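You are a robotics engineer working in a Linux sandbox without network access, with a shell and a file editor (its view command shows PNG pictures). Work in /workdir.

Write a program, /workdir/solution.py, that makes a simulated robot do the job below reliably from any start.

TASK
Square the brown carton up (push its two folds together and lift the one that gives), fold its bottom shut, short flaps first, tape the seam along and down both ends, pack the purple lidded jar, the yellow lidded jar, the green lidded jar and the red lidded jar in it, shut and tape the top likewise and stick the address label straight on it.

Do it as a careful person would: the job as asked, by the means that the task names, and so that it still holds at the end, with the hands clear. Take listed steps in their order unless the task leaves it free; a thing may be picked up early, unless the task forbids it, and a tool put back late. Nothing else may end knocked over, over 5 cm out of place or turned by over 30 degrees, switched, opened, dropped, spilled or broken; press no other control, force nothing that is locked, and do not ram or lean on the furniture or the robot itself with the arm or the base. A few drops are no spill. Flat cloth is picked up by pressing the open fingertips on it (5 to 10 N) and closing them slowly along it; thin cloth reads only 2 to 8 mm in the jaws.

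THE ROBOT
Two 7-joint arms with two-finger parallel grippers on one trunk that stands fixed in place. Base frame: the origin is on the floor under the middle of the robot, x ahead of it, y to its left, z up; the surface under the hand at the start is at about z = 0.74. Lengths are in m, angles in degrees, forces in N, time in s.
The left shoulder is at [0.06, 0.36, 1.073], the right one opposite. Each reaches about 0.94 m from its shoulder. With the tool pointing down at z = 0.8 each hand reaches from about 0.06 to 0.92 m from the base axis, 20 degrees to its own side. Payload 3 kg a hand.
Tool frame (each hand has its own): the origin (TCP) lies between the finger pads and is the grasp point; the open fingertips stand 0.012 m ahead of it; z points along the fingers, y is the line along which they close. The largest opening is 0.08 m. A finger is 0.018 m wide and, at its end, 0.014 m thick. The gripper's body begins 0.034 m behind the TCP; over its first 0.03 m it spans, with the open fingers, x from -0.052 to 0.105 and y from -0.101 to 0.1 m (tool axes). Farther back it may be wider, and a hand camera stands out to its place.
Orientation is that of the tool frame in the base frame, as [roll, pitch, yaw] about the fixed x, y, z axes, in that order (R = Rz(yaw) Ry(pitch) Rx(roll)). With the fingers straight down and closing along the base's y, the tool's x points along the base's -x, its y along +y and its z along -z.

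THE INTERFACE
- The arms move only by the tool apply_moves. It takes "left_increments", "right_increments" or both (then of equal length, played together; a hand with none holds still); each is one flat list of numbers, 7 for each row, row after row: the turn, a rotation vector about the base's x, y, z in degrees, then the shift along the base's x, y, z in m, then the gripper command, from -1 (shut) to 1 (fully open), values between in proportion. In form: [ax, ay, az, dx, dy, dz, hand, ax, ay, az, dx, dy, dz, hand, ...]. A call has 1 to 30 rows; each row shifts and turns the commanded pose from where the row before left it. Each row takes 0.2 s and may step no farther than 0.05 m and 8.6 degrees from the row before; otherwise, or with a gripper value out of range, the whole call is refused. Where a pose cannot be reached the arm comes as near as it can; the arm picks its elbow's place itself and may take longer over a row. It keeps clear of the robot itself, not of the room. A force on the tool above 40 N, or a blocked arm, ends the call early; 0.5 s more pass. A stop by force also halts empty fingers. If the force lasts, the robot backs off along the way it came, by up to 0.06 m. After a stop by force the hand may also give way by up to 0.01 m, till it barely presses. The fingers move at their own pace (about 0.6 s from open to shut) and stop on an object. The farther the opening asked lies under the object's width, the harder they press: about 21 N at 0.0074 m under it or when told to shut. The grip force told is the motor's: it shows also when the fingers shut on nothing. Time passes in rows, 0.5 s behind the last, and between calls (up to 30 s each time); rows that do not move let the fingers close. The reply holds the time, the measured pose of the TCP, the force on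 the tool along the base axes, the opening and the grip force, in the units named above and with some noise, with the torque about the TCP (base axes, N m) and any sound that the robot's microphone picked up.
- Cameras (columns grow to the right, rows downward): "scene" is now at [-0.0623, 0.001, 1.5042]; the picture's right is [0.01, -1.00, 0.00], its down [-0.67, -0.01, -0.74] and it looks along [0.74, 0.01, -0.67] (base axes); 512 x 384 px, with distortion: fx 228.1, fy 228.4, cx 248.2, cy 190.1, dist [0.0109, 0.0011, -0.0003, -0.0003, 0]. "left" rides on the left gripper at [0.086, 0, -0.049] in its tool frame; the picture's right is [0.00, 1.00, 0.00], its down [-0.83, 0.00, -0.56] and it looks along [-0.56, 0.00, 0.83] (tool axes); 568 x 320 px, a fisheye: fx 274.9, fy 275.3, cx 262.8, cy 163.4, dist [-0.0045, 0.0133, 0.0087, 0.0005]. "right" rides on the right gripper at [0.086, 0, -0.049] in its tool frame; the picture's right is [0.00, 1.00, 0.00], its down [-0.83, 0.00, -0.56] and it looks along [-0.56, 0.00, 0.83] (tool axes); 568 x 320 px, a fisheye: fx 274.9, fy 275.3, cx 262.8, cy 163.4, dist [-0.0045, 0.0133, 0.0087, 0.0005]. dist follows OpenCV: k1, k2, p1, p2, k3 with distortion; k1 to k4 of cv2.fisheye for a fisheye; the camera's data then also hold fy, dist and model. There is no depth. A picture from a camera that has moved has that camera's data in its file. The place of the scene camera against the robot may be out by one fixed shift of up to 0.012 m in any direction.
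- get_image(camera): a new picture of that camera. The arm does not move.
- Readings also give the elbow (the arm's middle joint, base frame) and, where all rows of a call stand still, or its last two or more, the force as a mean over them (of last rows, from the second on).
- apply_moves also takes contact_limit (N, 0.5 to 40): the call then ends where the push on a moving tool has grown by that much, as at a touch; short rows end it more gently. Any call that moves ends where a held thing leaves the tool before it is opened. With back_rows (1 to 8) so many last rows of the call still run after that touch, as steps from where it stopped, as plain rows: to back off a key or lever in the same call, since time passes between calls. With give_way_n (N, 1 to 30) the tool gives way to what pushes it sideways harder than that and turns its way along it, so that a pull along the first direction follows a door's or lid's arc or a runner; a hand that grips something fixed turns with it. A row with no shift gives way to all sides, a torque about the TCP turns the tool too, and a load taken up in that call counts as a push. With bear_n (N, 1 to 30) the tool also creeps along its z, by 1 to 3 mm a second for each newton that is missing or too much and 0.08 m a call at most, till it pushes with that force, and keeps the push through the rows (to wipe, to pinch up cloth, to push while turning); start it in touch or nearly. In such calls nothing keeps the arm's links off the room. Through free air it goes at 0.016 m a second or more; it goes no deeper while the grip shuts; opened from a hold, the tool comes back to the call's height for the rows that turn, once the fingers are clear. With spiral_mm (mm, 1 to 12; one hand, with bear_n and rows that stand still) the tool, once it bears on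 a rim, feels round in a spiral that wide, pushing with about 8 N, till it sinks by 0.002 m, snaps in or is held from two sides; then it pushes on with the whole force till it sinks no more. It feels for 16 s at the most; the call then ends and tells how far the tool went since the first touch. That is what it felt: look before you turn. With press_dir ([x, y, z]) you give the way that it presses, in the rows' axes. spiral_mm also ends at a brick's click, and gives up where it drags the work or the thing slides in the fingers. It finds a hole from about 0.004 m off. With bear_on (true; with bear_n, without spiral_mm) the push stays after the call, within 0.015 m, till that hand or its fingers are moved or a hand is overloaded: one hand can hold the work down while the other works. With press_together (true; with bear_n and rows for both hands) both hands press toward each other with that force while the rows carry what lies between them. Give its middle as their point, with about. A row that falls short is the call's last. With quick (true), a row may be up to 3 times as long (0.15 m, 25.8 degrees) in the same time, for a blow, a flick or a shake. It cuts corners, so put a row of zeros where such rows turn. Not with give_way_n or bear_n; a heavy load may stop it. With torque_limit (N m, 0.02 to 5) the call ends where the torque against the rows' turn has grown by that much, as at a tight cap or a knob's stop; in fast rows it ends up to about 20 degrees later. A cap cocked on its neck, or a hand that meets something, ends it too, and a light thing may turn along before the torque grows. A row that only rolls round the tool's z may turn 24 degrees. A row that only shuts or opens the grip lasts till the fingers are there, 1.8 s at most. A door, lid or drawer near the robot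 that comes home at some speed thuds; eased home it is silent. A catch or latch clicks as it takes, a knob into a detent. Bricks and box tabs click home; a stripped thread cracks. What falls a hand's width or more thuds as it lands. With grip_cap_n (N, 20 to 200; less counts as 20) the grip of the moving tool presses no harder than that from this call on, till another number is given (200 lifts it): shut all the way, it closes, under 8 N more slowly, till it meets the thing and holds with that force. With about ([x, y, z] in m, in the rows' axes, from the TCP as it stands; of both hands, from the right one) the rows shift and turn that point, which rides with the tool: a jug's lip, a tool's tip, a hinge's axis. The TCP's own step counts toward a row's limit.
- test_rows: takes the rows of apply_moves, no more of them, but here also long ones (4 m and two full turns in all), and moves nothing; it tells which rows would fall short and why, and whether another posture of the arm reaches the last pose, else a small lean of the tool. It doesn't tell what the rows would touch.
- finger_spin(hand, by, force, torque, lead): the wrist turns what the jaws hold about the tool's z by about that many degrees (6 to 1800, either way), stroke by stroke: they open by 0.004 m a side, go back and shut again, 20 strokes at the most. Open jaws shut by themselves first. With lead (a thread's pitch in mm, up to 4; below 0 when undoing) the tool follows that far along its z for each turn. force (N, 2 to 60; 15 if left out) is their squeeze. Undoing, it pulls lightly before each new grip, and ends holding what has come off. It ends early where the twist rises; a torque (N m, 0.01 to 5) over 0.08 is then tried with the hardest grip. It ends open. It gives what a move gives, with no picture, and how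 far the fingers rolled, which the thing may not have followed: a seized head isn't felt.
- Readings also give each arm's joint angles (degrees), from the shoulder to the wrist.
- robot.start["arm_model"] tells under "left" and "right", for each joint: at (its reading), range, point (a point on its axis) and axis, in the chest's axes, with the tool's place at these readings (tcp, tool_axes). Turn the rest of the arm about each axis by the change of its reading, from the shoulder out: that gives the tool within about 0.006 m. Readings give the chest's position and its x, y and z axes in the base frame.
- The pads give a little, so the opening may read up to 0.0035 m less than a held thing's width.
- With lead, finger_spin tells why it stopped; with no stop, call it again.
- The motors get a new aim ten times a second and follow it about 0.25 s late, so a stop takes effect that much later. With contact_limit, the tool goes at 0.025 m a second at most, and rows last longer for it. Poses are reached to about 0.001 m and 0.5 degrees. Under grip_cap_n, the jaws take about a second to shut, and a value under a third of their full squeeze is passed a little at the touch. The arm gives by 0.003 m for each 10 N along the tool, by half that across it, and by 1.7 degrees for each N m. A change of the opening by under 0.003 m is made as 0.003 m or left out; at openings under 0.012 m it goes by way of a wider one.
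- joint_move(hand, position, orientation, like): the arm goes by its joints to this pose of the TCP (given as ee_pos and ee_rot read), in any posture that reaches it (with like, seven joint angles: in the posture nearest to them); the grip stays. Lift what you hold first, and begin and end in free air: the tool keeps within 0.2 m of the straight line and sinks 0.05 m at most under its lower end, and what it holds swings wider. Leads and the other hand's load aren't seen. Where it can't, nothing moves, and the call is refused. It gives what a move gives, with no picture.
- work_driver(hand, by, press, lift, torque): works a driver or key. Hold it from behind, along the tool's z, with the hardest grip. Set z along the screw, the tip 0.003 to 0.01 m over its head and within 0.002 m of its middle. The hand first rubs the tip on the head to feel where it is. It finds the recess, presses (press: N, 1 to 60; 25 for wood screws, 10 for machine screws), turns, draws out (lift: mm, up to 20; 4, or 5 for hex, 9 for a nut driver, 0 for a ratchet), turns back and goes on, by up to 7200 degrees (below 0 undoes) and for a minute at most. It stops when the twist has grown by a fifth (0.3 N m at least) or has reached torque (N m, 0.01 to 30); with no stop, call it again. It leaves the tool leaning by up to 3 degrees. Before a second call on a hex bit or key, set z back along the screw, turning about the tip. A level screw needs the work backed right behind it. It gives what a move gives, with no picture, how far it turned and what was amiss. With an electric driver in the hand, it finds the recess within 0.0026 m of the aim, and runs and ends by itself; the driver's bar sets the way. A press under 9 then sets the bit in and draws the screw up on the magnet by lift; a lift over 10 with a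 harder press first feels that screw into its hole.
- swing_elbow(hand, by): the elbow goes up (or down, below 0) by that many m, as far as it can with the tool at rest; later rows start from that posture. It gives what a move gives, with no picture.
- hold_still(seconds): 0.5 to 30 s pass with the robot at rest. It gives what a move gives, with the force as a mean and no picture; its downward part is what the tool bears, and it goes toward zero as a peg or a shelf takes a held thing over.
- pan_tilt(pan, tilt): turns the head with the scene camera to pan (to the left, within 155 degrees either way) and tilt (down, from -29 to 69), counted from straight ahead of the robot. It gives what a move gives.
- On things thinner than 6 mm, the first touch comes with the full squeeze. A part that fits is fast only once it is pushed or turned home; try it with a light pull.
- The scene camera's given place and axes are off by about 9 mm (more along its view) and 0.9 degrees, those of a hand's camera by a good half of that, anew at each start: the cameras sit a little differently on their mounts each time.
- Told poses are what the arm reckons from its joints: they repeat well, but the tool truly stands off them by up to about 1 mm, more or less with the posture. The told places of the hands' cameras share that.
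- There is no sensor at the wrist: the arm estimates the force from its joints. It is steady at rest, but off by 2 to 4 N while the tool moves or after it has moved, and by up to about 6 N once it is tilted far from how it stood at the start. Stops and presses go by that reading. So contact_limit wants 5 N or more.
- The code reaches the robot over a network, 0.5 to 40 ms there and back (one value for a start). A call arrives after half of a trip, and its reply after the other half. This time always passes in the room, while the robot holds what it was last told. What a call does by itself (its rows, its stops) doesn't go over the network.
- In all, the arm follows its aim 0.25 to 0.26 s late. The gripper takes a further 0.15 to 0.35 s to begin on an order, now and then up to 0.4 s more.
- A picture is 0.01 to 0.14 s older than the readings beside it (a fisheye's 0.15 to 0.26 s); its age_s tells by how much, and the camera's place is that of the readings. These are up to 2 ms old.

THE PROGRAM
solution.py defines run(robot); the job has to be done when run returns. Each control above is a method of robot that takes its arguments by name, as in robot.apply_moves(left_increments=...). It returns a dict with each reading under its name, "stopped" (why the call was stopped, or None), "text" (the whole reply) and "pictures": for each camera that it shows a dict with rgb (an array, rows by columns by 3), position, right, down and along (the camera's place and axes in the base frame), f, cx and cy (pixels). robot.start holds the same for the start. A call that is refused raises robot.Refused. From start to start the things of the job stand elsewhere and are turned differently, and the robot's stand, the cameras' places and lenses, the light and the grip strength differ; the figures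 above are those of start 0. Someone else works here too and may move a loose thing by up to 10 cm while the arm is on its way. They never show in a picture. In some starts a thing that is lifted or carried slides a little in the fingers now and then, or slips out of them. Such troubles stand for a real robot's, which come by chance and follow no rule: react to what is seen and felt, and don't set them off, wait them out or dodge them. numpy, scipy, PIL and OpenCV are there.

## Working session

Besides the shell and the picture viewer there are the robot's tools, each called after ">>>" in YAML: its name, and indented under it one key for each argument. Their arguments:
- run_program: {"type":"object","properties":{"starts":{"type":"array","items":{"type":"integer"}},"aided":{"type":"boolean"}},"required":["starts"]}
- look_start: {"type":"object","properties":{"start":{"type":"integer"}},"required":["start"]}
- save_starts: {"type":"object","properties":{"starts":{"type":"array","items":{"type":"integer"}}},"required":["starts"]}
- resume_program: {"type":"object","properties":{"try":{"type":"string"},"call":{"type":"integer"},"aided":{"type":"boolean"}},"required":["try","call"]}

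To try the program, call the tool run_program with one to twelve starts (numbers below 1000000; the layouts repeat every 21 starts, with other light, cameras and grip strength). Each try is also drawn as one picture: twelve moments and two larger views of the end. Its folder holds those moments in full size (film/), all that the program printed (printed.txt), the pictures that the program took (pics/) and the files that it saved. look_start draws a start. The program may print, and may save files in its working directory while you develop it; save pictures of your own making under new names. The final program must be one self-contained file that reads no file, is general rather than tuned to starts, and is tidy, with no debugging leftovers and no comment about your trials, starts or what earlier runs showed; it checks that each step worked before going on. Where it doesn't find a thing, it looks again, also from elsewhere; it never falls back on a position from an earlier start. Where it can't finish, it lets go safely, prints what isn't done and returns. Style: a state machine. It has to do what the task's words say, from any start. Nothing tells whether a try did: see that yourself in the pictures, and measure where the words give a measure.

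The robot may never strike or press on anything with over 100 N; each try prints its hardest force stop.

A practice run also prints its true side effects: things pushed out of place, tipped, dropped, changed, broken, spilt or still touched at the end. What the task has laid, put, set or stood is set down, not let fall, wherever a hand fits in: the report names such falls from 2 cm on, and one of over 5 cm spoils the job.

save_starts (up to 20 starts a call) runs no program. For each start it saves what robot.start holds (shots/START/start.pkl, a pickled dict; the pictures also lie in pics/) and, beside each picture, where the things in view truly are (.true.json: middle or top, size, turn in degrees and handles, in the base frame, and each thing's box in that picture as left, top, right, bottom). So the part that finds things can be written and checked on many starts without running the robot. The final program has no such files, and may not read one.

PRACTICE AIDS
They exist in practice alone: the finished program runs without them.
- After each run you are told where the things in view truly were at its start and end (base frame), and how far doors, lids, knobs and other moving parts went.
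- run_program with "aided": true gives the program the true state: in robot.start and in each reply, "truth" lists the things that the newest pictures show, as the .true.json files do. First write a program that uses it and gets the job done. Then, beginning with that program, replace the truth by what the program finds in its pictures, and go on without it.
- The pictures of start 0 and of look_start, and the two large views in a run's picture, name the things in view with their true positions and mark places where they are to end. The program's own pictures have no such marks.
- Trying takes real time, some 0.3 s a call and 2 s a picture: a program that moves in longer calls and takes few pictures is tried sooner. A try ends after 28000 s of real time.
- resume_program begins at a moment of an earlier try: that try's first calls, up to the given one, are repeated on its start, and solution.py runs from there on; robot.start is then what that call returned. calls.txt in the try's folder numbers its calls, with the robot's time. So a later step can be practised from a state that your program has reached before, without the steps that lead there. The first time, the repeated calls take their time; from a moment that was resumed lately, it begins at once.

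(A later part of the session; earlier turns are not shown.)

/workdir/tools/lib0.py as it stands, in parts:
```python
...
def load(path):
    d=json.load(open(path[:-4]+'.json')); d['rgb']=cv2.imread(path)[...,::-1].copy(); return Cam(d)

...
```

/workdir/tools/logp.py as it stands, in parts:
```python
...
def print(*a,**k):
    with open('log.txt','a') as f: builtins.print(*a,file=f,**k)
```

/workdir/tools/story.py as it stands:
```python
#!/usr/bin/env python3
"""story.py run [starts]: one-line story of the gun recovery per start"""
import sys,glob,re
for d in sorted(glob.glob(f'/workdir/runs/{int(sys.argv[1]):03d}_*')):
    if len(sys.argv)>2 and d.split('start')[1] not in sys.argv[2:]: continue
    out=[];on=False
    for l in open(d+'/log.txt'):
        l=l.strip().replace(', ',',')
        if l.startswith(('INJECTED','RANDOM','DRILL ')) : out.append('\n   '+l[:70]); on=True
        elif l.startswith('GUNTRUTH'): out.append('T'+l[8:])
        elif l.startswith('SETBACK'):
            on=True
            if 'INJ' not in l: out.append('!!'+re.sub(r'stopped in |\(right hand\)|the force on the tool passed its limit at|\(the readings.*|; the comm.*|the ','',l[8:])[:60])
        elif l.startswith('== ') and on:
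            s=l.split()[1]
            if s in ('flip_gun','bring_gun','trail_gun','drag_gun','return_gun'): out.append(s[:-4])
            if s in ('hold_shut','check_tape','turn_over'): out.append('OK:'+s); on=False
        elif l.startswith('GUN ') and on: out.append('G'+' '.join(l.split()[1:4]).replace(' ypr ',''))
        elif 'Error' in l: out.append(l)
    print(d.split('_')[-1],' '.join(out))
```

```bash
cd /workdir && python3 tools/story.py 82 | cut -c1-220 | head -150; cat exp/s3.py; cat exp/d1.py; cat exp/s8.py; cat exp/d8.py
```

```text
start1 
   INJECTED ('take_gun',3) [704,-469,796] gap 0.0216 T held fresh [750,-440,769] [663,-479,769] 13.0 0 !!take_gun row 7 : held thing left tool G[641,-433,769][-16,0,0] bring G[667,-480,769][14,0,0] OK:hold_shut 
   INJECTED ('tape_far_end',20) [805,-92,1126] gap 0.0 T dropped stale [817,-96,1071] [808,-96,1166] 173.0 90 GNone score [[0]] GNone score [[0.05]] GNone score [[0]] G[897,151,769][-116,0,0] !!seize_gun right hand fell 
   DRILL END recover {'plan': [('take_gun',13),('tape_far_end',22)],'rows
start11 
   DRILL END turn_over {'plan': [('tape_far_end',25),('carry_gun',3),('ta
start14 
   INJECTED ('tape_far_end',2) [812,-86,1049] gap 0.022 T held fresh [816,-90,889] [806,-89,984] 174.0 90 
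   INJECTED ('tape_far_end',1) [807,-86,1049] gap 0.0227 T held fresh [813,-91,890] [802,-89,985] 173.0 90 !!tape_far_end tape gun has slid in fingers return trail G[694,-441,769][4,0,0] bring G[670,-448,769][-7,0,0] OK:
   INJECTED ('lay_gun',18) [604,-444,804] gap 0.0 T dropped fresh [664,-430,769] [569,-436,769] -7.0 0 G[574,-436,769][-7,0,0] bring G[673,-451,769][-7,0,0] OK:check_tape 
   DRILL END turn_over {'plan': [('lay_gun',13)],'rows': 0,'state': 'take
start15 
   INJECTED ('take_gun',12) [706,-460,893] gap 0.0 T dropped fresh [695,-482,769] [601,-467,769] -20.0 0 G[604,-466,769][-20,0,0] bring G[665,-458,769][-1,0,0] OK:hold_shut 
   INJECTED ('take_gun',3) [708,-460,798] gap 0.0214 T held fresh [751,-445,769] [656,-457,769] -3.0 0 !!take_gun row 6 : held thing left tool G[647,-431,769][-19,0,0] bring G[665,-458,769][-1,0,0] OK:hold_shut 
   DRILL END turn_over {'plan': [('tape_far_end',23),('lay_gun',10)],'row
start18 
   INJECTED ('tape_far_end',6) [810,-87,1050] gap 0.0224 T held fresh [816,-91,890] [805,-90,985] 174.0 90 !!tape_far_end row 5 : held thing left tool GNone score [[0.14]] GNone score [[0.1]] GNone score [[0]] GNone scor
   DRILL END recover {'plan': [('tape_far_end',26),('lay_gun',13),('lay_g
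start58 
   INJECTED ('carry_gun',7) [782,-314,1030] gap 0.0218 T held fresh [798,-324,944] [781,-326,1038] 101.0 92 !!tape_far_end tape gun has slid in fingers return !!return_gun right hand fell short of its aim return !!return
   INJECTED ('carry_gun',8) [795,-276,1032] gap 0.0226 T held fresh [807,-281,944] [795,-280,1038] 171.0 90 !!tape_far_end tape gun has slid in fingers return !!return_gun right hand fell short of its aim return !!return
   INJECTED ('carry_gun',1) [716,-495,1002] gap 0.0276 T held fresh [695,-494,873] [705,-496,968] 169.0 90 !!carry_gun tape gun has slid in fingers return !!return_gun right hand fell short of its aim return trail G[677,
   DRILL END turn_over {'plan': [('tape_far_end',24)],'rows': 0,'state': 
start60 
   INJECTED ('take_gun',18) [702,-451,945] gap 0.0 T dropped stale [735,-464,909] [685,-431,983] -50.0 53 G[593,-597,769][22,0,0] bring G[662,-462,769][10,0,0] OK:hold_shut 
   INJECTED ('take_gun',10) [704,-454,871] gap 0.0 T dropped fresh [725,-456,769] [630,-444,769] -17.0 0 G[634,-446,769][-17,0,0] bring G[660,-460,769][10,0,0] OK:hold_shut 
   INJECTED ('carry_gun',4) [728,-379,1032] gap 0.0 T dropped fresh [686,-380,789] [779,-390,772] 174.0 90 GNone score [[0.11]] GNone score [[0.18]] GNone score [[0.1]] GNone score [[0.17]] G[777,-390,772][174,-20,270] !
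   DRILL END recover {'plan': [('tape_far_end',6)],'rows': 0,'state': 'se
start62 
   INJECTED ('carry_gun',8) [802,-237,1031] gap 0.0 T dropped fresh [852,-134,789] [907,-58,772] -126.0 90 GNone score [[0.13]] GNone score [[0]] GNone score [[0]] GNone score [[0.17]] GNone score [[0.23]] !!seize_gun ta
   DRILL END recover {'plan': [('carry_gun',6),('carry_gun',4),('tape_far
start64 
   INJECTED ('tape_far_end',5) [814,-91,1049] gap 0.0277 T held fresh [820,-97,889] [811,-96,984] 171.0 90 !!tape_far_end tape gun has slid in fingers return !!return_gun row 13 : held thing left tool GNone score [[0.22]
   DRILL END recover {'plan': [('carry_gun',1),('tape_far_end',2),('carry
start66 
   INJECTED ('tape_far_end',2) [816,-91,1048] gap 0.0218 T held fresh [821,-96,889] [811,-95,984] 174.0 90 !!tape_far_end tape gun has slid in fingers return !!return_gun right hand fell short of its aim return !!return_
   DRILL END recover {'plan': [('carry_gun',7),('carry_gun',3),('carry_gu
# gun recovery drills: caught gun and dropped gun, without the carton
import random
def gun_truth(self, tag=''):
    P = self.arms.robot; P.fresh = set()
    self.arms.call('get_image', camera='scene')
    t = P.things.get('red tape gun')
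    if t:
        c, h = vec(*t['centre']), vec(*t['handles'][0])
        log('   GUNTRUTH', tag, 'fresh' if 'red tape gun' in P.fresh else 'stale', r1(c * 1000, None), r1(h * 1000, None), t['yaw'], t['tilt'])

def size_up(self):
    self.carton = self.on_work_spot(False)
    self.arms.go(left=(vec(0.5, 0.3, 1.05), DOWN))
    self.gun_home = self.find_gun()
    self.drills = list(DRILLS)
    self.rng = random.Random(int(self.gun_home.yaw * 1000))
    return 'take_stock'
Job.size_up = size_up

def take_stock(self):
    if self.gun_astray:
        return 'seize_gun'
    self.visits.clear()
    if not self.drills or self.arms.reading['time'] > 1000:
        raise Halt
    arms, kind = self.arms, self.drills.pop(0)
    gun = self.find_gun()
    log('   DRILL', kind)
    if kind[0] == 'caught':
        hold, tool = self.on_handle(gun)
        hold = gun.at(GUN_HOLD - kind[1] * X)
        arms.go(right=(hold - 0.14 * tool[:, 2], tool, opening(0.05)))
        self.grasp_gun('tape gun', hold, tool)
        path = self.tipping(gun.at(GUN_HOLD), gun.yaw)
        arms.go(right=[(p + (0.05 + 0.06 * k / 8) * Z, t) for k, (p, t) in enumerate(path)], step=0.02)
        arms.go(right=self.nose_down(self.carton.at(0.02, -0.22, 0), 0.19), step=0.02)
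        gun_truth(self, 'hanging')
        return 'return_gun'
    hold, tool = self.on_handle(gun)
    if kind[0] == 'flip':
        hold = gun.at(GUN_TAIL); self.gun = gun
        arms.go(right=(hold - 0.14 * tool[:, 2], tool, opening(0.05)))
        self.grasp_gun('stray gun', hold, tool)
        return 'flip_gun'
    arms.go(right=(hold - 0.14 * tool[:, 2], tool, opening(0.05)))
    self.grasp_gun('tape gun', hold, tool)
    h, U = 0.012, self.rng.uniform
    if kind[0] == 'random':
        kind, h = ('drop', U(-100, 0), U(50, 90), U(-15, 15), U(0.66, 0.74), U(-0.47, -0.36)), U(0.02, 0.16)
        log('   RANDOM', r1(kind[1:], 2), round(h, 2))
    _, yaw, pitch, roll, x, y = kind
    R = rot(Z, yaw) @ rot(Y, pitch) @ rot(X, roll)
    pts = GunShape(False).outline.mean(axis=1) - GUN_HOLD
    low = min((pts @ R.T)[:, 2].min(), (HAND_PTS['body'] @ (R @ rot(Y, -16) @ DOWN).T)[:, 2].min())
    arms.go(right=(vec(x, y, 1.0),))
    arms.go(right=[(None, rot(Z, yaw * s) @ rot(Y, pitch * s) @ rot(X, roll * s) @ rot(Y, -16) @ DOWN) for s in (0.25, 0.5, 0.75, 1)])
    arms.go(right=(vec(x, y, TABLE + h - low),), step=0.02)
    self.load = None
    arms.set_grip('right', OPEN)
    arms.go(right=arms.shifted('right', -0.08 * arms.aim['right'][1][:, 2]))
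    arms.wait(1)
    self.withdraw()
    gun_truth(self, 'dropped')
    return 'seize_gun'
Job.take_stock = take_stock

_trail = Job.trail_gun
def trail_gun(self):
    arms, (*path, end) = self.arms, self.trail()
    gun_truth(self, 'start')
    for a, b in zip(path, path[1:] + [end + 0.02 * Z]):
        for s in (0.5, 1):
            arms.go(right=(between(a, b, s),), step=0.01)
        gun_truth(self)
    self.set_down(end)
    arms.go(right=(end + 0.08 * Z,))
    return "seize_gun"
if 0 or DETAIL: Job.trail_gun = trail_gun
DETAIL=0
DRILLS=[('caught',0.097),('flip',),('drop',0,10,80,0.68,-0.45),('drop',0,10,-80,0.68,-0.45)]+[('random',)]*6
# real carton; the fingers let go of the gun for a moment at a random row of its flight
import random
INJ = dict(plan=None, rows=0, state=None, fails=0)
KINDS = [('take_gun', 3, 34), ('carry_gun', 0, 6), ('carry_gun', 6, 14), ('tape_far_end', 0, 8), ('tape_far_end', 17, 27), ('lay_gun', 9, 20)]
def gun_truth(job, tag):
    P = job.arms.robot; P.fresh = set()
    for c in ('scene', 'right', 'left'):
        _call(job.arms, 'get_image', camera=c)
    t = P.things.get('red tape gun')
    log('   GUNTRUTH', tag, *(('fresh' if 'red tape gun' in P.fresh else 'stale', r1(vec(*t['centre']) * 1000, None), r1(vec(*t['handles'][0]) * 1000, None), t['yaw'], t['tilt']) if t else ()))

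_call = Arms.call
def call(self, control, **kw):
    job = self.robot.job
    if INJ['plan'] is None and job.gun_home is not None:
        rng = random.Random(SEED + int(job.gun_home.yaw * 1e4))
        picks = sorted(rng.choices(PICK, k=COUNT), key=lambda k: k == 5)
        INJ['plan'] = [(KINDS[k][0], rng.randrange(*KINDS[k][1:])) for k in picks]
        log('   PLAN', INJ['plan'])
    if INJ['state'] != job.state:
        INJ['state'], INJ['rows'] = job.state, 0
    plan = INJ['plan']
    if control != 'apply_moves' or list(kw) != ['right_increments'] or not plan or job.load is None or job.state != plan[0][0]:
        return _call(self, control, **kw)
    rows = np.reshape(kw['right_increments'], (-1, 7))
    k = plan[0][1] - INJ['rows']
    INJ['rows'] += len(rows)
    if k >= len(rows):
        return _call(self, control, **kw)
    spec = plan.pop(0)
    if k > 0:
        r = _call(self, control, right_increments=rows[:k].ravel().tolist())
        if r['stopped']:
            return r
    _call(self, control, right_increments=[0, 0, 0, 0, 0, 0, opening(0.028)] * 2 + [0, 0, 0, 0, 0, 0, -1] * 5)
    log('   INJECTED', spec, r1(self.pose('right')[0] * 1000, None), 'gap', self.gap('right'))
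    if self.gap('right') < 0.005:
        r = dict(_call(self, 'hold_still', seconds=1))
        gun_truth(job, 'dropped')
        r['stopped'] = 'INJ: the held thing left the tool'
        return r
    gun_truth(job, 'held')
    return _call(self, control, right_increments=rows[k:].ravel().tolist())
Arms.call = call

_step = Job.step
def step(self):
    if self.state == 'take_stock' and not self.gun_astray:
        INJ['fails'] = 0
        for k in [k for k in self.visits if k[0] != 'take_stock']:
            del self.visits[k]
    if self.state == 'recover':
        INJ['fails'] += 1
    if INJ['fails'] > 4 or self.arms.reading['time'] > 1500 or self.state == STOP_AT:
        log('   DRILL END', self.state, INJ)
        raise Halt
    return _step(self)
Job.step = step
SEED=1; PICK=[0,1,2,3,4,5]; COUNT=4; STOP_AT='turn_over'
```

```bash
cd /workdir && cat src/dev.py; cat tools/ev.py; cat tools/story.py
```

```text
# ================================================================ DEV HARNESS (never in the final program)
import sys, pickle, base64, builtins, inspect, json, time


def log(*a):
    with open('log.txt', 'a') as f:
        builtins.print(*a, file=f)


def r1(a, n=1):
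    return [round(float(x), n) for x in a]


HAND_BOXES = dict(body=((-0.032, -0.1, -0.105), (0.032, 0.1, -0.034)), box=((-0.052, -0.035, -0.10), (-0.03, 0.035, -0.034)),
                  stalk=((0.03, -0.02, -0.075), (0.105, 0.02, -0.034)), wrist=((-0.045, -0.045, -0.27), (0.045, 0.045, -0.10)))


def box_points(lo, hi):
    g = [np.linspace(a, b, max(2, int((b - a) / 0.02) + 1)) for a, b in zip(lo, hi)]
    return np.array(np.meshgrid(*g)).reshape(3, -1).T


HAND_PTS = {k: box_points(*b) for k, b in HAND_BOXES.items()}


def box_dist(P, lo, hi):
    return np.linalg.norm(np.maximum(0, np.maximum(np.array(lo) - P, P - np.array(hi))), axis=1).min()


def clearances(before, kw, things):
    worst = {}
    poses = {}
    n = 1
    for h in HANDS:
        p, R = vec(*before[h + '_ee_pos']), Rotation.from_euler('xyz', before[h + '_ee_rot'], degrees=True).as_matrix()
        poses[h] = [(p, R)]
        for row in np.reshape(kw.get(h + '_increments', []), (-1, 7)):
            p, R = p + row[3:6], Rotation.from_rotvec(row[:3], degrees=True).as_matrix() @ R
            poses[h].append((p, R))
        n = max(n, len(poses[h]))
    obst = {'table': (vec(0.95, 0, 0.72), np.eye(3), vec(0.4, 0.7, 0.02)), 'leaflet': (vec(1.0, 0, 0.85), np.eye(3), vec(0.04, 0.25, 0.12))}
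    for name, t in things.items():
        if 'jar' in name or 'label' in name or 'gun' in name:
            if t['centre'][2] < 0.82 and t.get('size'):
                obst[name.split()[0] if 'jar' in name else name.split()[-1]] = (vec(*t['centre']), rot(Z, t['yaw']), vec(*t['size']) / 2)
    for i in range(n):
        P = {h: poses[h][min(i, len(poses[h]) - 1)] for h in HANDS}
        for h in HANDS:
            if len(poses[h]) == 1:
                continue
            o = HANDS[1 - HANDS.index(h)]
            for part, pts in HAND_PTS.items():
                W = pts @ P[h][1].T + P[h][0]
                L = (W - P[o][0]) @ P[o][1]
                for other, b in HAND_BOXES.items():
                    k = 'hands'
                    d = box_dist(L, *b)
                    if d < worst.get(k, (9,))[0]:
                        worst[k] = (d, f'{h[0]}.{part}-{other}')
                for k, (c, R, half) in obst.items():
                    d = box_dist((W - c) @ R, -half, half)
                    if d < worst.get(k, (9,))[0]:
                        worst[k] = (d, f'{h[0]}.{part}')
    return ' '.join(f'[{k} {w} {d * 1000:.0f}]' for k, (d, w) in worst.items() if d < (0.02 if k == 'hands' else 0.012) and not (k == 'gun' and w[0] == 'r'))


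class Proxy:
    """counts and logs the calls; keeps the truth"""

    def __init__(s, robot, first):
        s.r, s.n, s.start, s.Refused = robot, first, robot.start, robot.Refused
        s.things = {t['name']: t for t in robot.start.get('truth') or []}
        s.fresh = set()
        s.job = None

    def __getattr__(s, name):
        def f(**kw):
            where = [f'{x.function}:{x.lineno}' for x in inspect.stack(0)[1:8]
                     if x.function not in ('call', 'go', 'move', 'both', 'f', 'run', 'set_grip', 'swing', 'wait', 'shoot', 'work', 'bear_down')][:1]
            s.n += 1
            near = clearances(s.job.arms.reading, kw, s.things) if name == 'apply_moves' else ''
            try:
                r = getattr(s.r, name)(**kw)
            except s.r.Refused as e:
                log(s.n, name, where, 'REFUSED', e)
                raise
            for t in r.get('truth') or []:
                s.things[t['name']] = t
                s.fresh.add(t['name'])
            if name == 'hold_still' and kw['seconds'] < 1:
                return r
            if name == 'get_image':
                p = dict(r['pictures'][kw['camera']])
                rec = dict(n=s.n, cam=kw['camera'], pic=p, truth=r.get('truth'), where=where, state=s.job and s.job.state,
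                           reading={k: v for k, v in s.job.arms.reading.items() if k not in ('pictures', 'truth', 'text', 'arm_model')})
                rec['pic']['rgb'] = cv2.imencode('.png', np.ascontiguousarray(p['rgb']))[1].tobytes()
                if KEEP:
                    pickle.dump(rec, open(f'view_{s.n:04d}.pkl', 'wb'))
                return r
            hs = [h for h in HANDS if h + '_increments' in kw or kw.get('hand') == h] or HANDS
            line = f"{s.n} t{r['time']:.0f} {where[0] if where else name}"
            for h in hs:
                line += (f" |{h[0].upper()} {r1(1000 * vec(*r[h + '_ee_pos']), None)} F{r1(r[h + '_wrist_force'])} g{r[h + '_finger_gap'] * 1000:.1f}")
                q = r[h + '_joint angles']
                m = np.minimum(np.array(q) - [-164, -99, -164, 6, -164, -33, -209], np.array([164, 99, 164, 174, 164, 179, 119]) - q)
                if VERBOSE or m.min() < 12:
                    line += f" q{r1(q, None)}"
                tq = vec(*r[h + '_wrist_torque'])
                if np.abs(tq).max() > 0.5:
                    line += f" T{r1(tq, 2)}"
            line = line.replace(', ', ',')
            for l in r['text'].splitlines():
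                if l.startswith('heard') or 'reach' in l:
                    line += ' >> ' + l[:150]
            if r['stopped']:
                line += ' STOP ' + str(r['stopped'])
            log(line + (' NEAR ' + near if near else ''))
            return r
        return f


def abbreviate(P, names):
    c = P.things.get('brown carton', {})
    s = f"c={c.get('centre')} yaw={c.get('yaw')} tilt={c.get('tilt')} "
    s += ' '.join(''.join(w[0] if w != 'back' else 'k' for w in n.split()[2:]) + '=' + str(round(t['now']))
                  for n, t in sorted(P.things.items()) if 'now' in t and 'carton' in n and n in names)
    return s


def plain(v):
    if isinstance(v, Load):
        return ('__load__', *v)
    if isinstance(v, (Flat, Carton, Gun)):
        return ('__obj__', type(v).__name__, dict(v.__dict__))
    return v


NOTES = []


def note(*a):
    NOTES.append(a)


def true_carton(T, guess):
    walls = ['brown carton', 'brown carton back wall', 'brown carton left wall', 'brown carton right wall']
    f, k, l, r = (vec(*T[n]['centre']) for n in walls)
    mid = (f + k + l + r) / 4
    u = unit(level(r - l, 0)); u *= np.sign(u @ guess.u)
    return mid, math.degrees(math.atan2(u[1], u[0]))


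class LogEyes(Eyes):
    """logs what is found, and how far from the truth where there is one"""

    def report(s, method, args, out):
        P = s.arms.robot
        scores = [np.round(np.ravel(n[2]), 2).tolist() if n[0] != 'tape' else round(float(np.min(n[2])), 2) for n in NOTES]
        NOTES.clear()
        T = {k: v for k, v in P.things.items() if k in P.fresh}
        text, err = str(out), ''
        try:
            if out is not None and method == 'flat':
                text = f'{r1(out.middle[:2] * 1000, None)} yaw {out.yaw:.1f} angle {out.angle:.0f}'
                t = T['brown carton']; err = r1([*(out.middle - t['centre'])[:2] * 1000, out.yaw - t['yaw'] - 90])
            if out is not None and method == 'carton':
                text = f'{r1(out.lid[:2] * 1000, None)} yaw {out.yaw:.1f} skew {out.skew:.1f} {r1(out.flaps.values(), None)}'
                mid, yaw = true_carton(T, out); err = r1([*(out.lid - mid)[:2] * 1000, out.yaw - yaw])
            if out is not None and method == 'jar':
                text = f'{args[1]} {r1(out * 1000, None)}'
                err = r1((out - T[args[1] + ' lidded jar']['centre'] - 0.032 * Z) * 1000)
            if out is not None and method == 'fallen_jar':
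                text = f'{args[1]} {r1(out[0] * 1000, None)} yaw {out[1]:.0f}'
                t = T[args[1] + ' lidded jar']
                err = r1([*(out[0] - t['centre']) * 1000, (out[1] - t['yaw'] + 45) % 90 - 45])
            if out is not None and method in ('gun', 'gun_again'):
                text = f'{r1(out.handle * 1000, None)} ypr {r1([out.yaw, out.pitch, out.roll], None)}'
                t = T['red tape gun']
                err = r1([*(out.at(vec(0.0915, 0.017, 0)) - t['centre']) * 1000, (out.yaw - t['yaw'] + 45) % 90 - 45])
            if out is not None and method == 'label':
                text = f'{r1(out[0][:2] * 1000, None)} yaw {out[1]:.1f}'
                t = T['red tape gun' if method == 'gun' else 'address label']
                err = r1([*(out[0] - t['centre'])[:2] * 1000, (out[1] - t['yaw'] + 45) % 90 - 45])
        except KeyError:
            pass
        if not (method == 'jar' and len(args) > 4 and out is None):
            log(f'   {method.upper()} {text} score {scores}'.replace(', ', ','), f'ERR {err}'.replace(', ', ',') if err else '')
        if KEEP and method not in ('taped', 'handle_seated'):
            pickle.dump(dict(method=method, args=[plain(x) for x in args[1:]], first=P.n - len(s.latest) + 1, last=P.n, out=plain(out),
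                             state=P.job.state, things=T, mount=s.mount), open(f'case_{P.n:04d}_{len(T) and method or method}.pkl', 'wb'))
        return out

    def shoot(s, *hands):
        s.arms.robot.fresh = set()
        return Eyes.shoot(s, *hands)

    def calibrate(s, hand, views):
        ok = Eyes.calibrate(s, hand, views)
        log('   MOUNT', hand, r1(s.mount[hand][:3] * 1000), r1(np.degrees(s.mount[hand][3:]), 2), ok)
        return ok


for _m in ('flat', 'carton', 'jar', 'fallen_jar', 'gun', 'gun_again', 'label', 'taped', 'handle_seated'):
    def _f(s, *a, _m=_m, **k):
        f = Eyes.__dict__[_m]
        return s.report(_m, a, f.__func__(*a, **k) if isinstance(f, staticmethod) else f(s, *a))
    setattr(LogEyes, _m, _f)


def snapshot(job):
    A = job.arms
    keep = {k: v for k, v in job.__dict__.items() if k not in ('arms', 'eyes', 'step')}
    eyes = {k: v for k, v in job.eyes.__dict__.items() if k not in ('arms', 'latest')}
    pickle.dump(dict(n=A.robot.n, job={k: plain(v) for k, v in keep.items()}, eyes={k: plain(v) for k, v in eyes.items()},
                     aim=A.aim, grip=A.grip, things=A.robot.things), open(f'snap_{A.robot.n:04d}_{job.state}.pkl', 'wb'))


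def restore(job, S):
    def rich(v):
        if isinstance(v, tuple) and len(v) == 5 and isinstance(v[0], str) and v[0] == '__load__':
            return Load(*v[1:])
        if isinstance(v, tuple) and len(v) == 3 and isinstance(v[0], str) and v[0] == '__obj__':
            o = object.__new__(globals()[v[1]]); o.__dict__.update(v[2]); return o
        return v
    job.__dict__.update({k: rich(v) for k, v in S['job'].items()})
    job.eyes.__dict__.update({k: rich(v) for k, v in S['eyes'].items()})
    job.arms.aim, job.arms.grip = S['aim'], S['grip']
    job.arms.robot.things = {**S['things'], **job.arms.robot.things}


class Halt(BaseException):
    pass


def run(robot):
    S = pickle.loads(base64.b64decode(SNAP)) if SNAP else None
    P = Proxy(robot, S['n'] if S else 0)
    job = Job(P)
    P.job = job
    if EYES:
        job.eyes = globals()[EYES](job.arms)
    if S:
        restore(job, S)
        if job.carton is not None and not hasattr(job.carton, 'shut'):
            job.carton.shut = False
    if BEGIN:
        job.state = BEGIN
    step = job.step
    def stepped():
        log(f'== {job.state} (after call {P.n})' + (f' jut {job.jut * 1000:.1f} hang {job.hanging:.1f}' if job.state in ('tape_near_end', 'return_gun') else ''))
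        snapshot(job)
        if job.state == UNTIL:
            raise Halt
        try:
            return step()
        except Setback as e:
            log('SETBACK', job.state, e)
            P.fresh = set()
            for c in ('left', 'right', 'scene'):
                job.arms.call('get_image', camera=c)
            T = P.things
            log('   TRUTH', ' '.join(f"{k.split()[0 if 'jar' in k else -1]}{r1(1000 * vec(*t['centre']), None)}y{t['yaw']:.0f}t{t['tilt']}".replace(', ', ',')
                                     for k, t in T.items() if k in P.fresh and 'tilt' in t and k.split()[-1] in ('jar', 'gun', 'carton', 'label')))
            if STRICT:
                raise Halt
            raise
    job.step = stepped
    try:
        job.work()
    except Halt:
        pass
    except Exception:
        import traceback
        log(traceback.format_exc())
#!/usr/bin/env python3
"""ev.py run start before after [pattern]: lines round each setback, compact"""
import sys,re,glob
r,s=sys.argv[1].split('s'); b,a=int(sys.argv[2]),int(sys.argv[3]); pat=sys.argv[4] if len(sys.argv)>4 else 'SETBACK'
L=open(glob.glob(f'/workdir/runs/{int(r):03d}_start{s}/log.txt')[0]).read().splitlines()
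keep=set()
for i,l in enumerate(L):
    if re.search(pat,l): keep|=set(range(max(0,i-b),min(len(L),i+a+1)))
last=-2
for i in sorted(keep):
    l=L[i]
    l=re.sub(r'; the commanded pose.*','',l); l=re.sub(r' q\[[^]]*\]','',l); l=l.replace('the held thing left the tool','LEFT').replace('(right hand)','')
    if 'TRUTH carton' in l or '   TRUTH ' in l: l='   TRUTH '+' '.join(w for w in l.split() if w.startswith(('gun','carton')))
    if l.startswith('SETBACK') and 'stopped' in l: continue
    print(('' if i-last<=2 else '..\n')+l[:int(sys.argv[5]) if len(sys.argv)>5 else 150]); last=i
#!/usr/bin/env python3
"""story.py run [starts]: one-line story of the gun recovery per start"""
import sys,glob,re
for d in sorted(glob.glob(f'/workdir/runs/{int(sys.argv[1]):03d}_*')):
    if len(sys.argv)>2 and d.split('start')[1] not in sys.argv[2:]: continue
    out=[];on=False
    for l in open(d+'/log.txt'):
        l=l.strip().replace(', ',',')
        if l.startswith(('INJECTED','RANDOM','DRILL ')) : out.append('\n   '+l[:70]); on=True
        elif l.startswith('GUNTRUTH'): out.append('T'+l[8:])
        elif l.startswith('SETBACK'):
            on=True
            if 'INJ' not in l: out.append('!!'+re.sub(r'stopped in |\(right hand\)|the force on the tool passed its limit at|\(the readings.*|; the comm.*|the ','',l[8:])[:60])
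        elif l.startswith('== ') and on:
            s=l.split()[1]
            if s in ('flip_gun','bring_gun','trail_gun','drag_gun','return_gun'): out.append(s[:-4])
            if s in ('hold_shut','check_tape','turn_over'): out.append('OK:'+s); on=False
        elif l.startswith('GUN ') and on: out.append('G'+' '.join(l.split()[1:4]).replace(' ypr ',''))
        elif 'Error' in l: out.append(l)
    print(d.split('_')[-1],' '.join(out))
```

```bash
cd /workdir && python3 tools/story.py 82 64 66 58 18 60 | cut -c1-900; python3 tools/ev.py 82s64 14 4 'SETBACK trail' 170; python3 tools/ev.py 82s66 14 4 'SETBACK trail' 170
```

```text
start18 
   INJECTED ('tape_far_end',6) [810,-87,1050] gap 0.0224 T held fresh [816,-91,890] [805,-90,985] 174.0 90 !!tape_far_end row 5 : held thing left tool GNone score [[0.14]] GNone score [[0.1]] GNone score [[0]] GNone score [[0.15]] G[1029,-116,881][169,32,270] !!seize_gun right hand fell short of its aim GNone score [[0.13]] GNone score [[0.1]] GNone score [[0]] GNone score [[0.15]] G[1030,-115,880][169,31,270] !!seize_gun right hand fell short of its aim GNone score [[0.12]] GNone score [[0.1]] GNone score [[0]] GNone score [[0.15]] G[1028,-116,881][169,32,270] !!seize_gun right hand fell short of its aim GNone score [[0.13]] GNone score [[0.11]] GNone score [[0]] GNone score [[0.18]] G[1029,-116,881][169,32,270] !!seize_gun right hand fell short of its aim 
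   DRILL END recover {'plan': [('tape_far_end',26),('lay_gun',13),('lay_g
start58 
   INJECTED ('carry_gun',7) [782,-314,1030] gap 0.0218 T held fresh [798,-324,944] [781,-326,1038] 101.0 92 !!tape_far_end tape gun has slid in fingers return !!return_gun right hand fell short of its aim return !!return_gun right hand fell short of its aim return !!return_gun right hand fell short of its aim return trail G[640,-514,769][5,0,0] bring G[674,-500,769][6,0,0] OK:hold_shut 
   INJECTED ('carry_gun',8) [795,-276,1032] gap 0.0226 T held fresh [807,-281,944] [795,-280,1038] 171.0 90 !!tape_far_end tape gun has slid in fingers return !!return_gun right hand fell short of its aim return !!return_gun right hand fell short of its aim return trail G[633,-499,769][-3,0,0] bring G[673,-499,769][6,0,0] OK:hold_shut 
   INJECTED ('carry_gun',1) [716,-495,1002] gap 0.0276 T held fresh [695,-494,873] [705,-496,968] 169.0 90 !!carry_gun tape gun has slid in fingers return !!return_gun right hand fell short of its aim return trail G[677,-508,769][0,0,0] OK:hold_shut 
   DRILL END turn_over {'plan': [('tape_far_end',24)],'rows': 0,'state': 
start60 
   INJECTED ('take_gun',18) [702,-451,945] gap 0.0 T dropped stale [735,-464,909] [685,-431,983] -50.0 53 G[593,-597,769][22,0,0] bring G[662,-462,769][10,0,0] OK:hold_shut 
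   INJECTED ('take_gun',10) [704,-454,871] gap 0.0 T dropped fresh [725,-456,769] [630,-444,769] -17.0 0 G[634,-446,769][-17,0,0] bring G[660,-460,769][10,0,0] OK:hold_shut 
   INJECTED ('carry_gun',4) [728,-379,1032] gap 0.0 T dropped fresh [686,-380,789] [779,-390,772] 174.0 90 GNone score [[0.11]] GNone score [[0.18]] GNone score [[0.1]] GNone score [[0.17]] G[777,-390,772][174,-20,270] !!seize_gun fingers have met something above handle GNone score [[0.13]] GNone score [[0.17]] GNone score [[0.09]] GNone score [[0.16]] G[777,-390,771][174,-20,270] !!seize_gun fingers have met something above handle GNone score [[0.12]] GNone score [[0.17]] GNone score [[0.11]] GNone score [[0.16]] G[777,-390,772][174,-20,270] !!seize_gun fingers have met something above handle GNone score [[0.12]] GNone score [[0.16]] GNone score [[0.1]] GNone score [[0.15]] G[777,-390,772][174,-20,270] !!seize_gun fingers have met something above handle 
   DRILL END recover {'plan': [('tape_far_end',6)],'rows': 0,'state': 'se
start64 
   INJECTED ('tape_far_end',5) [814,-91,1049] gap 0.0277 T held fresh [820,-97,889] [811,-96,984] 171.0 90 !!tape_far_end tape gun has slid in fingers return !!return_gun row 13 : held thing left tool GNone score [[0.22]] GNone score [[0.35]] GNone score [[0.25]] GNone score [[0.29]] G[750,-443,760][14,-4,181] bring GNone score [[0.21]] GNone score [[0.32]] GNone score [[0.24]] GNone score [[0.22]] G[660,-476,755][14,-4,179] flip trail !!trail_gun row 12 :  49 N  GNone score [[0.02]] GNone score [[0]] GNone score [[0.03]] GNone score [[0]] GNone score [[0]] !!seize_gun tape gun is not to be seen GNone score [[0]] GNone score [[0]] GNone score [[0.0]] GNone score [[0]] GNone score [[0]] !!seize_gun tape gun is not to be seen 
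   DRILL END recover {'plan': [('carry_gun',1),('tape_far_end',2),('carry
start66 
   INJECTED ('tape_far_end',2) [816,-91,1048] gap 0.0218 T held fresh [821,-96,889] [811,-95,984] 174.0 90 !!tape_far_end tape gun has slid in fingers return !!return_gun right hand fell short of its aim return !!return_gun row 6 : held thing left tool GNone score [[0.19]] GNone score [[0.22]] GNone score [[0.26]] GNone score [[0.21]] G[699,-479,760][116,-4,181] bring GNone score [[0.24]] GNone score [[0.3]] GNone score [[0.25]] GNone score [[0.15]] G[650,-453,759][9,-4,180] flip trail !!trail_gun row 11 :  48 N  !!recover right hand fell short of its aim 
   DRILL END recover {'plan': [('carry_gun',7),('carry_gun',3),('carry_gu
..
   GUN [660,-476,755] ypr [14,-4,179] score [[0.5]] 
229 t405 seize_gun:1519 |R [534,-468,1050] F[0.2,0.1,2.3] g80.1
230 t407 seize_gun:1520 |R [585,-494,867] F[-0.5,-0.8,1.3] g60.0
231 t408 grasp_gun:1361 |R [604,-490,808] F[-0.5,-0.5,-0.3] g60.0
232 t410 grasp_gun:1362 |R [617,-487,760] F[0.3,0.4,0.0] g60.0
233 t412 grasp:1002 |R [617,-487,760] F[1.2,1.0,0.2] g21.9
234 t413 grasp:1006 |R [617,-487,789] F[-1.0,-0.7,-2.8] g21.9
== flip_gun (after call 234)
235 t420 flip_gun:1546 |R [699,-492,1045] F[-0.4,0.7,-4.5] g21.9
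236 t425 flip_gun:1547 |R [724,-491,1075] F[0.0,0.9,-3.0] g21.9
237 t428 flip_gun:1548 |R [820,-490,1074] F[-0.6,-0.1,-4.0] g21.9
== trail_gun (after call 237)
238 t435 trail_gun:1498 |R [563,-492,991] F[0.8,0.9,9.8] g29.6 T[-1.39,0.22,0.03]
239 t440 trail_gun:1498 |R [507,-490,924] F[-4.4,0.3,9.0] g41.0 T[-0.83,0.12,-0.29] STOP stopped in row 12 : the force on the tool passed its limit at 49 N (the readings 
   TRUTH carton[640,-148,861]y-6t90 gun[529,-554,824]y-78t76
== recover (after call 242)
243 t442 recover:950 |L [632,16,1053] F[-0.4,0.3,1.0] g79.6 |R [508,-490,924] F[-3.8,0.1,9.8] g41.0 T[-0.76,0.22,-0.22]
244 t444 withdraw:971 |L [632,16,1053] F[-1.1,1.3,1.2] g79.6 |R [508,-490,924] F[0.4,0.1,1.2] g53.2 >> heard: thud, thud, thud
..
   GUN [650,-453,759] ypr [9,-4,180] score [[0.48]] 
232 t406 seize_gun:1519 |R [526,-444,1050] F[-1.0,-0.1,-1.0] g79.9
233 t408 seize_gun:1520 |R [576,-465,872] F[0.4,1.3,0.5] g60.1
234 t408 grasp_gun:1361 |R [594,-461,808] F[-0.5,0.2,-0.4] g60.1
235 t411 grasp_gun:1362 |R [608,-458,760] F[-2.3,1.2,-0.7] g60.1
236 t414 grasp:1002 |R [608,-458,760] F[-2.5,2.0,0.3] g22.0
237 t415 grasp:1006 |R [608,-458,789] F[-1.1,1.1,-4.0] g22.0
== flip_gun (after call 237)
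238 t421 flip_gun:1546 |R [696,-463,1045] F[-1.5,0.8,-4.2] g22.0
239 t428 flip_gun:1547 |R [720,-463,1075] F[0.0,-0.3,-4.3] g22.0
240 t430 flip_gun:1548 |R [816,-462,1075] F[-2.2,1.0,-3.8] g22.0
== trail_gun (after call 240)
241 t437 trail_gun:1498 |R [559,-463,992] F[0.7,3.0,12.9] g29.1 T[-1.59,0.01,-0.11]
242 t442 trail_gun:1498 |R [508,-460,930] F[-2.8,2.7,6.9] g38.2 T[-1.11,-0.2,-0.56] STOP stopped in row 11 : the force on the tool passed its limit at 48 N (the readings 
   TRUTH carton[640,-153,861]y-6t90 gun[524,-521,825]y-82t79
== recover (after call 245)
246 t444 recover:950 |L [632,13,1053] F[-0.1,-1.1,-1.0] g79.9 |R [508,-462,930] F[-4.1,-0.8,9.6] g37.5 T[-0.98,-0.17,-0.56]
247 t446 withdraw:971 |L [632,13,1053] F[-0.1,-0.8,-1.6] g79.9 |R [508,-462,933] F[-0.3,-0.3,-0.5] g49.6 >> right hand out of reach, approached as far as the arm can: row
```

```bash
cd /workdir && ls shots | head -30 | tr '\n' ' '; ls shots/0 shots/0/pics 2>/dev/null | head -20; python3 - <<'E'
import json,glob,re
for s in range(21):
    T={}
    for f in glob.glob(f'shots/{s}/**/*.true.json',recursive=True):
        d=json.load(open(f))
        d=d if isinstance(d,list) else d.get('things',d)
        for t in d: T[t['name']]=t
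    if s==0: print([ (k) for k in T])
    o=[]
    for k,t in T.items():
        if any(w in k for w in ('feeder','label','gun','sheet','leaflet')):
            o.append(f"{k.split()[-1]}{[round(1000*x) for x in t['centre']]}y{t.get('yaw')}")
    print(s,' '.join(o).replace(', ',','))
E
```

```text
0 1 10 11 12 13 14 15 16 17 18 19 2 20 21 22 23 3 4 5 6 7 8 9 shots/0:
pics
start.pkl

shots/0/pics:
000_left.json
000_left.png
000_left.true.json
000_right.json
000_right.png
000_right.true.json
000_scene.json
000_scene.png
000_scene.true.json
['brown carton', 'purple lidded jar', 'brown carton inside', 'yellow lidded jar', 'green lidded jar', 'red lidded jar', 'address label', 'brown carton back bottom flap', 'brown carton back wall', 'label feeder', 'brown carton back top flap', 'brown carton front bottom flap', 'red tape gun', 'brown carton left bottom flap']
0 label[826,-281,815]y-85.0 feeder[852,-278,777]y-85.0 gun[762,-451,769]y14.0
1 label[849,-300,815]y-83.0 gun[746,-440,769]y14.0
2 label[851,-284,815]y-87.0 gun[737,-429,769]y11.0 feeder[877,-283,777]y-87.0
3 label[848,-295,815]y-93.0
4 label[828,-273,815]y-88.0 feeder[854,-272,777]y-88.0 gun[750,-452,769]y12.0
5 label[834,-285,815]y-82.0 feeder[859,-282,777]y-82.0 gun[745,-425,769]y10.0
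6 label[825,-290,815]y-83.0 feeder[851,-287,777]y-83.0 gun[762,-463,769]y17.0
7 label[830,-277,815]y-90.0 feeder[856,-277,777]y-90.0
8 label[836,-275,815]y-99.0 feeder[861,-279,777]y-99.0
9 label[818,-289,815]y-99.0 feeder[844,-293,777]y-99.0
10 label[852,-276,815]y-87.0 gun[746,-448,769]y20.0
11 label[822,-276,815]y-92.0 feeder[848,-277,777]y-92.0 gun[756,-464,769]y3.0
12 label[840,-289,815]y-95.0 feeder[866,-291,777]y-95.0 gun[745,-425,769]y10.0
13 label[834,-292,815]y-90.0
14 label[850,-278,815]y-96.0
15 label[852,-296,815]y-89.0
16 label[832,-296,815]y-81.0 feeder[858,-292,777]y-81.0 gun[761,-471,769]y7.0
17 label[843,-290,815]y-88.0
18 label[841,-300,815]y-84.0 feeder[867,-297,777]y-84.0
19 label[859,-310,815]y-90.0
20 label[859,-310,815]y-90.0
```

```bash
cd /workdir && grep -h -B1 '== hold_shut' runs/072_*/log.txt runs/078_*/log.txt | grep CARTON | cut -c1-90 | awk 'NR%3==0' | head -30; grep -A28 '== take_gun' runs/082_start11/log.txt | cut -c1-170 | head -34
```

```text
   CARTON [656,-77] yaw -4.8 skew -1.9 [52,52,83,81] score [[0.44]] ERR [0.3,0.5,-0.1]
   CARTON [640,-78] yaw -7.6 skew 1.9 [41,41,86,89] score [[0.48]] ERR [-0.7,-0.6,0.1]
   CARTON [657,-71] yaw -5.3 skew -2.1 [52,52,81,84] score [[0.45]] ERR [0.4,0.6,-0.5]
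   CARTON [647,-80] yaw -7.1 skew 2.2 [41,41,84,88] score [[0.55]] ERR [0.4,-0.3,0.1]
   CARTON [653,-77] yaw -5.1 skew -2.6 [52,51,83,84] score [[0.4]] ERR [-0.8,1.6,-0.7]
   CARTON [645,-75] yaw -7.1 skew 2.1 [42,41,88,84] score [[0.45]] ERR [0.5,0.4,-0.0]
   CARTON [659,-72] yaw -3.7 skew -2.4 [52,51,81,81] score [[0.48]] ERR [0.2,1.2,-0.2]
   CARTON [643,-79] yaw -8.4 skew 2.4 [43,41,85,90] score [[0.55]] ERR [-0.2,-0.5,0.2]
   CARTON [645,-80] yaw -8.5 skew 2.5 [41,42,85,88] score [[0.5]] ERR [0.3,-1.1,-0.2]
   CARTON [649,-77] yaw -5.9 skew -1.4 [52,52,84,82] score [[0.48]] ERR [-0.5,0.4,0.1]
   CARTON [642,-77] yaw -9.2 skew 3.1 [41,42,83,89] score [[0.51]] ERR [-0.0,-0.5,-0.3]
   CARTON [644,-82] yaw -8.2 skew 1.6 [41,42,88,90] score [[0.49]] ERR [-0.1,-0.1,-0.1]
   CARTON [641,-79] yaw -8.5 skew 2.8 [41,41,84,88] score [[0.53]] ERR [0.4,-0.6,-0.1]
   CARTON [639,-78] yaw -8.2 skew 2.3 [42,41,83,86] score [[0.52]] ERR [-0.4,-0.8,-0.2]
   CARTON [633,-78] yaw -6.6 skew 1.1 [41,41,86,87] score [[0.47]] ERR [-0.9,-0.0,0.2]
== take_gun (after call 137)
138 t252 find:1034 |R [600,-419,1001] F[-1.5,-1.3,1.9] g79.5
   GUN [666,-485,769] ypr [2,0,0] score [[0.56]] 
141 t256 take_gun:1374 |R [671,-483,900] F[-0.1,-1.5,-0.2] g49.6
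   GUN_AGAIN [666,-484,769] ypr [2,0,0] score [[0.53]] ERR [0.6,0.2,0.0,-1.2]
   PLAN [('tape_far_end', 25), ('carry_gun', 3), ('tape_far_end', 19), ('lay_gun', 17)]
144 t258 grasp_gun:1361 |R [696,-482,815] F[-1.2,-1.1,2.0] g49.6
145 t260 grasp_gun:1362 |R [708,-481,766] F[-0.1,-2.0,-0.5] g49.6
146 t262 grasp:1002 |R [708,-481,765] F[-2.0,-1.2,-1.2] g22.1
147 t263 grasp:1006 |R [709,-481,796] F[-0.4,-1.3,-4.6] g22.1
148 t269 take_gun:1379 |R [710,-482,971] F[0.0,-5.0,-3.4] g22.1
== carry_gun (after call 148)
149 t270 carry_gun:1387 |R [709,-482,1031] F[0.2,-3.7,-3.3] g22.1
   HANDLE_SEATED True score [[0.65,0.65]] 
151 t273 carry_gun:1389 |R [827,-84,1048] F[-1.1,-4.3,-5.1] g22.1
== tape_far_end (after call 151)
   HANDLE_SEATED True score [[0.61,0.6]] 
153 t275 roll:1400 |R [815,-85,1050] F[7.9,-5.7,-3.4] g22.7 T[0.06,-1.4,-0.07] >> heard: rip
154 t277 roll:1400 |R [815,-84,1099] F[9.2,-6.2,-3.0] g25.0 T[0.23,-1.52,0.01] >> heard: rip
155 t279 roll:1400 |R [810,-82,1134] F[-0.2,-5.0,-4.0] g22.1 >> heard: rip
   HANDLE_SEATED True score [[0.61,0.61]] 
157 t280 roll:1400 |R [785,-80,1136] F[0.8,-3.4,-2.3] g22.1
== tape_seam (after call 157)
158 t283 roll_on_lid:1405 |R [786,-81,1114] F[-0.2,-4.6,4.3] g22.1
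159 t286 roll_on_lid:1405 |R [718,-75,1114] F[2.0,-4.3,4.5] g22.1 >> heard: rip, rip
160 t287 tape_seam:1439 |L [595,-68,931] F[0.2,-0.2,-0.6] g80.0
161 t292 tape_seam:1440 |L [679,-19,936] F[0.2,3.3,0.4] g49.9 NEAR [hands l.box-body 10]
162 t293 press_down:1313 |L [679,-19,929] F[0.0,2.0,2.9] g49.9
163 t294 press_down:1313 |L [679,-20,928] F[-3.5,2.9,18.5] g49.9
```

```bash
cd /workdir && grep -A32 '== tape_seam' runs/082_start11/log.txt | cut -c1-150 | tail -26; grep -A22 '== take_jar' runs/078_start52/log.txt | cut -c1-140 | head -26; cat runs/079_start65/printed.txt; ls runs/079_start65
```

```text
164 t294 press_down:1313 |L [679,-20,928] F[-4.5,4.0,22.1] g49.9
165 t300 roll_on_lid:1405 |R [587,-64,1119] F[1.4,-4.8,3.7] g22.1 >> heard: rip, rip, rip, rip, rip
166 t303 roll_on_lid:1405 |R [529,-60,1113] F[1.4,-6.0,4.0] g22.1 >> heard: rip
== tape_near_end (after call 166) jut 0.8 hang -2.3
167 t308 roll:1400 |R [351,-46,956] F[-1.5,-5.0,-3.8] g22.1 q[8,-5,25,169,142,77,-73] >> heard: rip
168 t309 roll:1400 |R [352,-46,956] F[-1.5,-5.3,-3.8] g22.1 q[8,-5,24,169,141,77,-73]
169 t310 roll:1400 |R [355,-46,956] F[-1.1,-4.5,-3.2] g22.1 q[8,-4,24,168,141,77,-73] T[-0.02,0.56,0.01]
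170 t310 roll:1400 |R [358,-46,956] F[-5.7,-5.0,-3.1] g22.1 q[7,-4,24,168,140,77,-72] T[0.12,0.68,-0.02] >> heard: rip
171 t311 roll:1400 |R [360,-47,955] F[-8.9,-4.3,-3.6] g22.1 q[7,-4,24,168,140,77,-72] T[0.12,0.71,-0.11]
172 t312 roll:1400 |R [360,-47,944] F[-5.0,-2.9,-2.8] g22.1 q[7,-1,24,167,140,78,-75] T[0.07,0.66,0.01] >> heard: rip
173 t313 roll:1400 |R [360,-47,944] F[-8.2,-2.4,-2.9] g22.1 q[7,-1,24,167,140,78,-74] T[0.13,0.78,0.03]
174 t314 roll:1400 |R [361,-47,933] F[-7.5,-3.2,-1.8] g22.1 q[6,2,23,166,139,79,-77] T[0.15,0.66,0.05]
175 t315 roll:1400 |R [362,-47,933] F[-10.2,-3.3,-1.6] g22.1 q[6,3,23,166,138,79,-76] T[0.2,0.71,-0.03]
176 t316 roll:1400 |R [362,-47,922] F[-9.7,-4.4,-1.4] g22.1 q[6,6,23,165,138,80,-78] T[0.07,0.93,0.01] >> heard: rip
177 t317 roll:1400 |R [362,-47,910] F[-9.5,-3.0,-3.8] g22.1 q[6,9,22,164,137,80,-81] T[0.22,0.71,0.08]
== lay_gun (after call 177)
178 t322 lay_gun:1471 |R [709,-480,794] F[-0.6,-3.1,-4.0] g22.1 >> heard: snap
179 t324 set_down:1011 |R [709,-481,765] F[1.2,-2.7,1.6] g22.1 T[0.54,0.46,0.07]
180 t326 set_down:1013 |R [709,-481,765] F[0.5,-1.5,1.2] g48.0
181 t327 lay_gun:1474 |L [679,-20,938] F[1.4,2.7,-1.3] g49.9 |R [709,-481,782] F[0.0,-3.0,-1.0] g48.0
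182 t329 lay_gun:1475 |L [667,86,1052] F[1.8,0.6,-1.5] g49.9 |R [708,-481,843] F[-1.1,-2.2,-0.7] g48.0
== seize_gun (after call 182)
183 t331 find:1034 |R [600,-418,996] F[0.5,-1.9,-0.4] g80.0
   GUN [669,-482,769] ypr [2,0,0] score [[0.56]] ERR [0.9,-0.6,0.0,-0.5]
== take_stock (after call 185)
186 t336 find:1034 |L [632,18,1053] F[1.2,0.5,-1.1] g80.0 |R [617,-162,1053] F[-0.3,-1.6,1.5] g80.0
== take_jar (after call 825)
826 t1487 take_jar:1594 |R [551,-331,1001] F[-0.4,0.1,-0.1] g80.0
827 t1491 find:1019 |L [680,240,981] F[-0.4,0.3,-1.4] g80.0
   JAR purple [771,286,814] score [[0.83,0.63]] ERR [-0.9,0.5,0.0]
   JAR yellow [769,197,814] score [[0.87,0.67]] ERR [-0.3,0.8,0.0]
   JAR green [857,284,814] score [[0.85,0.76]] ERR [-1.3,0.7,0.0]
   JAR red [854,195,814] score [[0.85,0.76]] ERR [-1.1,1.5,0.0]
830 t1495 take_jar:1602 |L [771,286,874] F[-0.2,0.4,-1.4] g68.0
   JAR purple [772,287,814] score [[0.8,0.37]] ERR [-0.1,0.6,0.0]
833 t1497 take_jar:1609 |L [773,287,840] F[-1.0,-0.5,-0.9] g68.0
834 t1498 take_jar:1610 |L [772,287,814] F[-0.7,-0.1,-1.5] g68.0
835 t1500 grasp:987 |L [772,287,814] F[-1.1,-0.2,-1.6] g50.0
836 t1501 grasp:991 |L [772,287,844] F[-0.9,0.2,-4.9] g50.0
837 t1504 carry_jar:1629 |L [659,194,829] F[-0.1,-0.1,-4.3] g50.0
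== put_jar (after call 837)
838 t1507 put_jar:1635 |L [606,-102,924] F[-1.2,-0.3,-2.9] g50.0
839 t1512 put_jar:1637 |L [605,-103,826] F[-0.1,0.3,-3.2] g50.0
840 t1513 set_down:996 |L [606,-104,811] F[0.1,0.8,0.6] g50.0
841 t1515 set_down:998 |L [606,-104,811] F[1.0,0.3,0.4] g59.8
842 t1516 put_jar:1640 |L [605,-103,860] F[-0.3,0.3,-1.2] g60.1
843 t1520 put_jar:1641 |L [625,-14,986] F[-0.6,-0.5,-1.4] g60.1
== take_stock (after call 843)
844 t1524 find:1019 |L [628,16,985] F[-0.4,-0.4,-2.1] g80.0 |R [610,-164,986] F[-0.8,0.0,0.0] g80.0
--
== take_jar (after call 847)
848 t1530 take_jar:1594 |R [551,-329,1001] F[-0.1,-0.9,-0.5] g80.0
Setback in take_jar: stopped in row 3 (left hand): the held thing left the tool; the commanded pose is now the measured one
calls.txt
film
film.png
pics
printed.txt
solution.py
```

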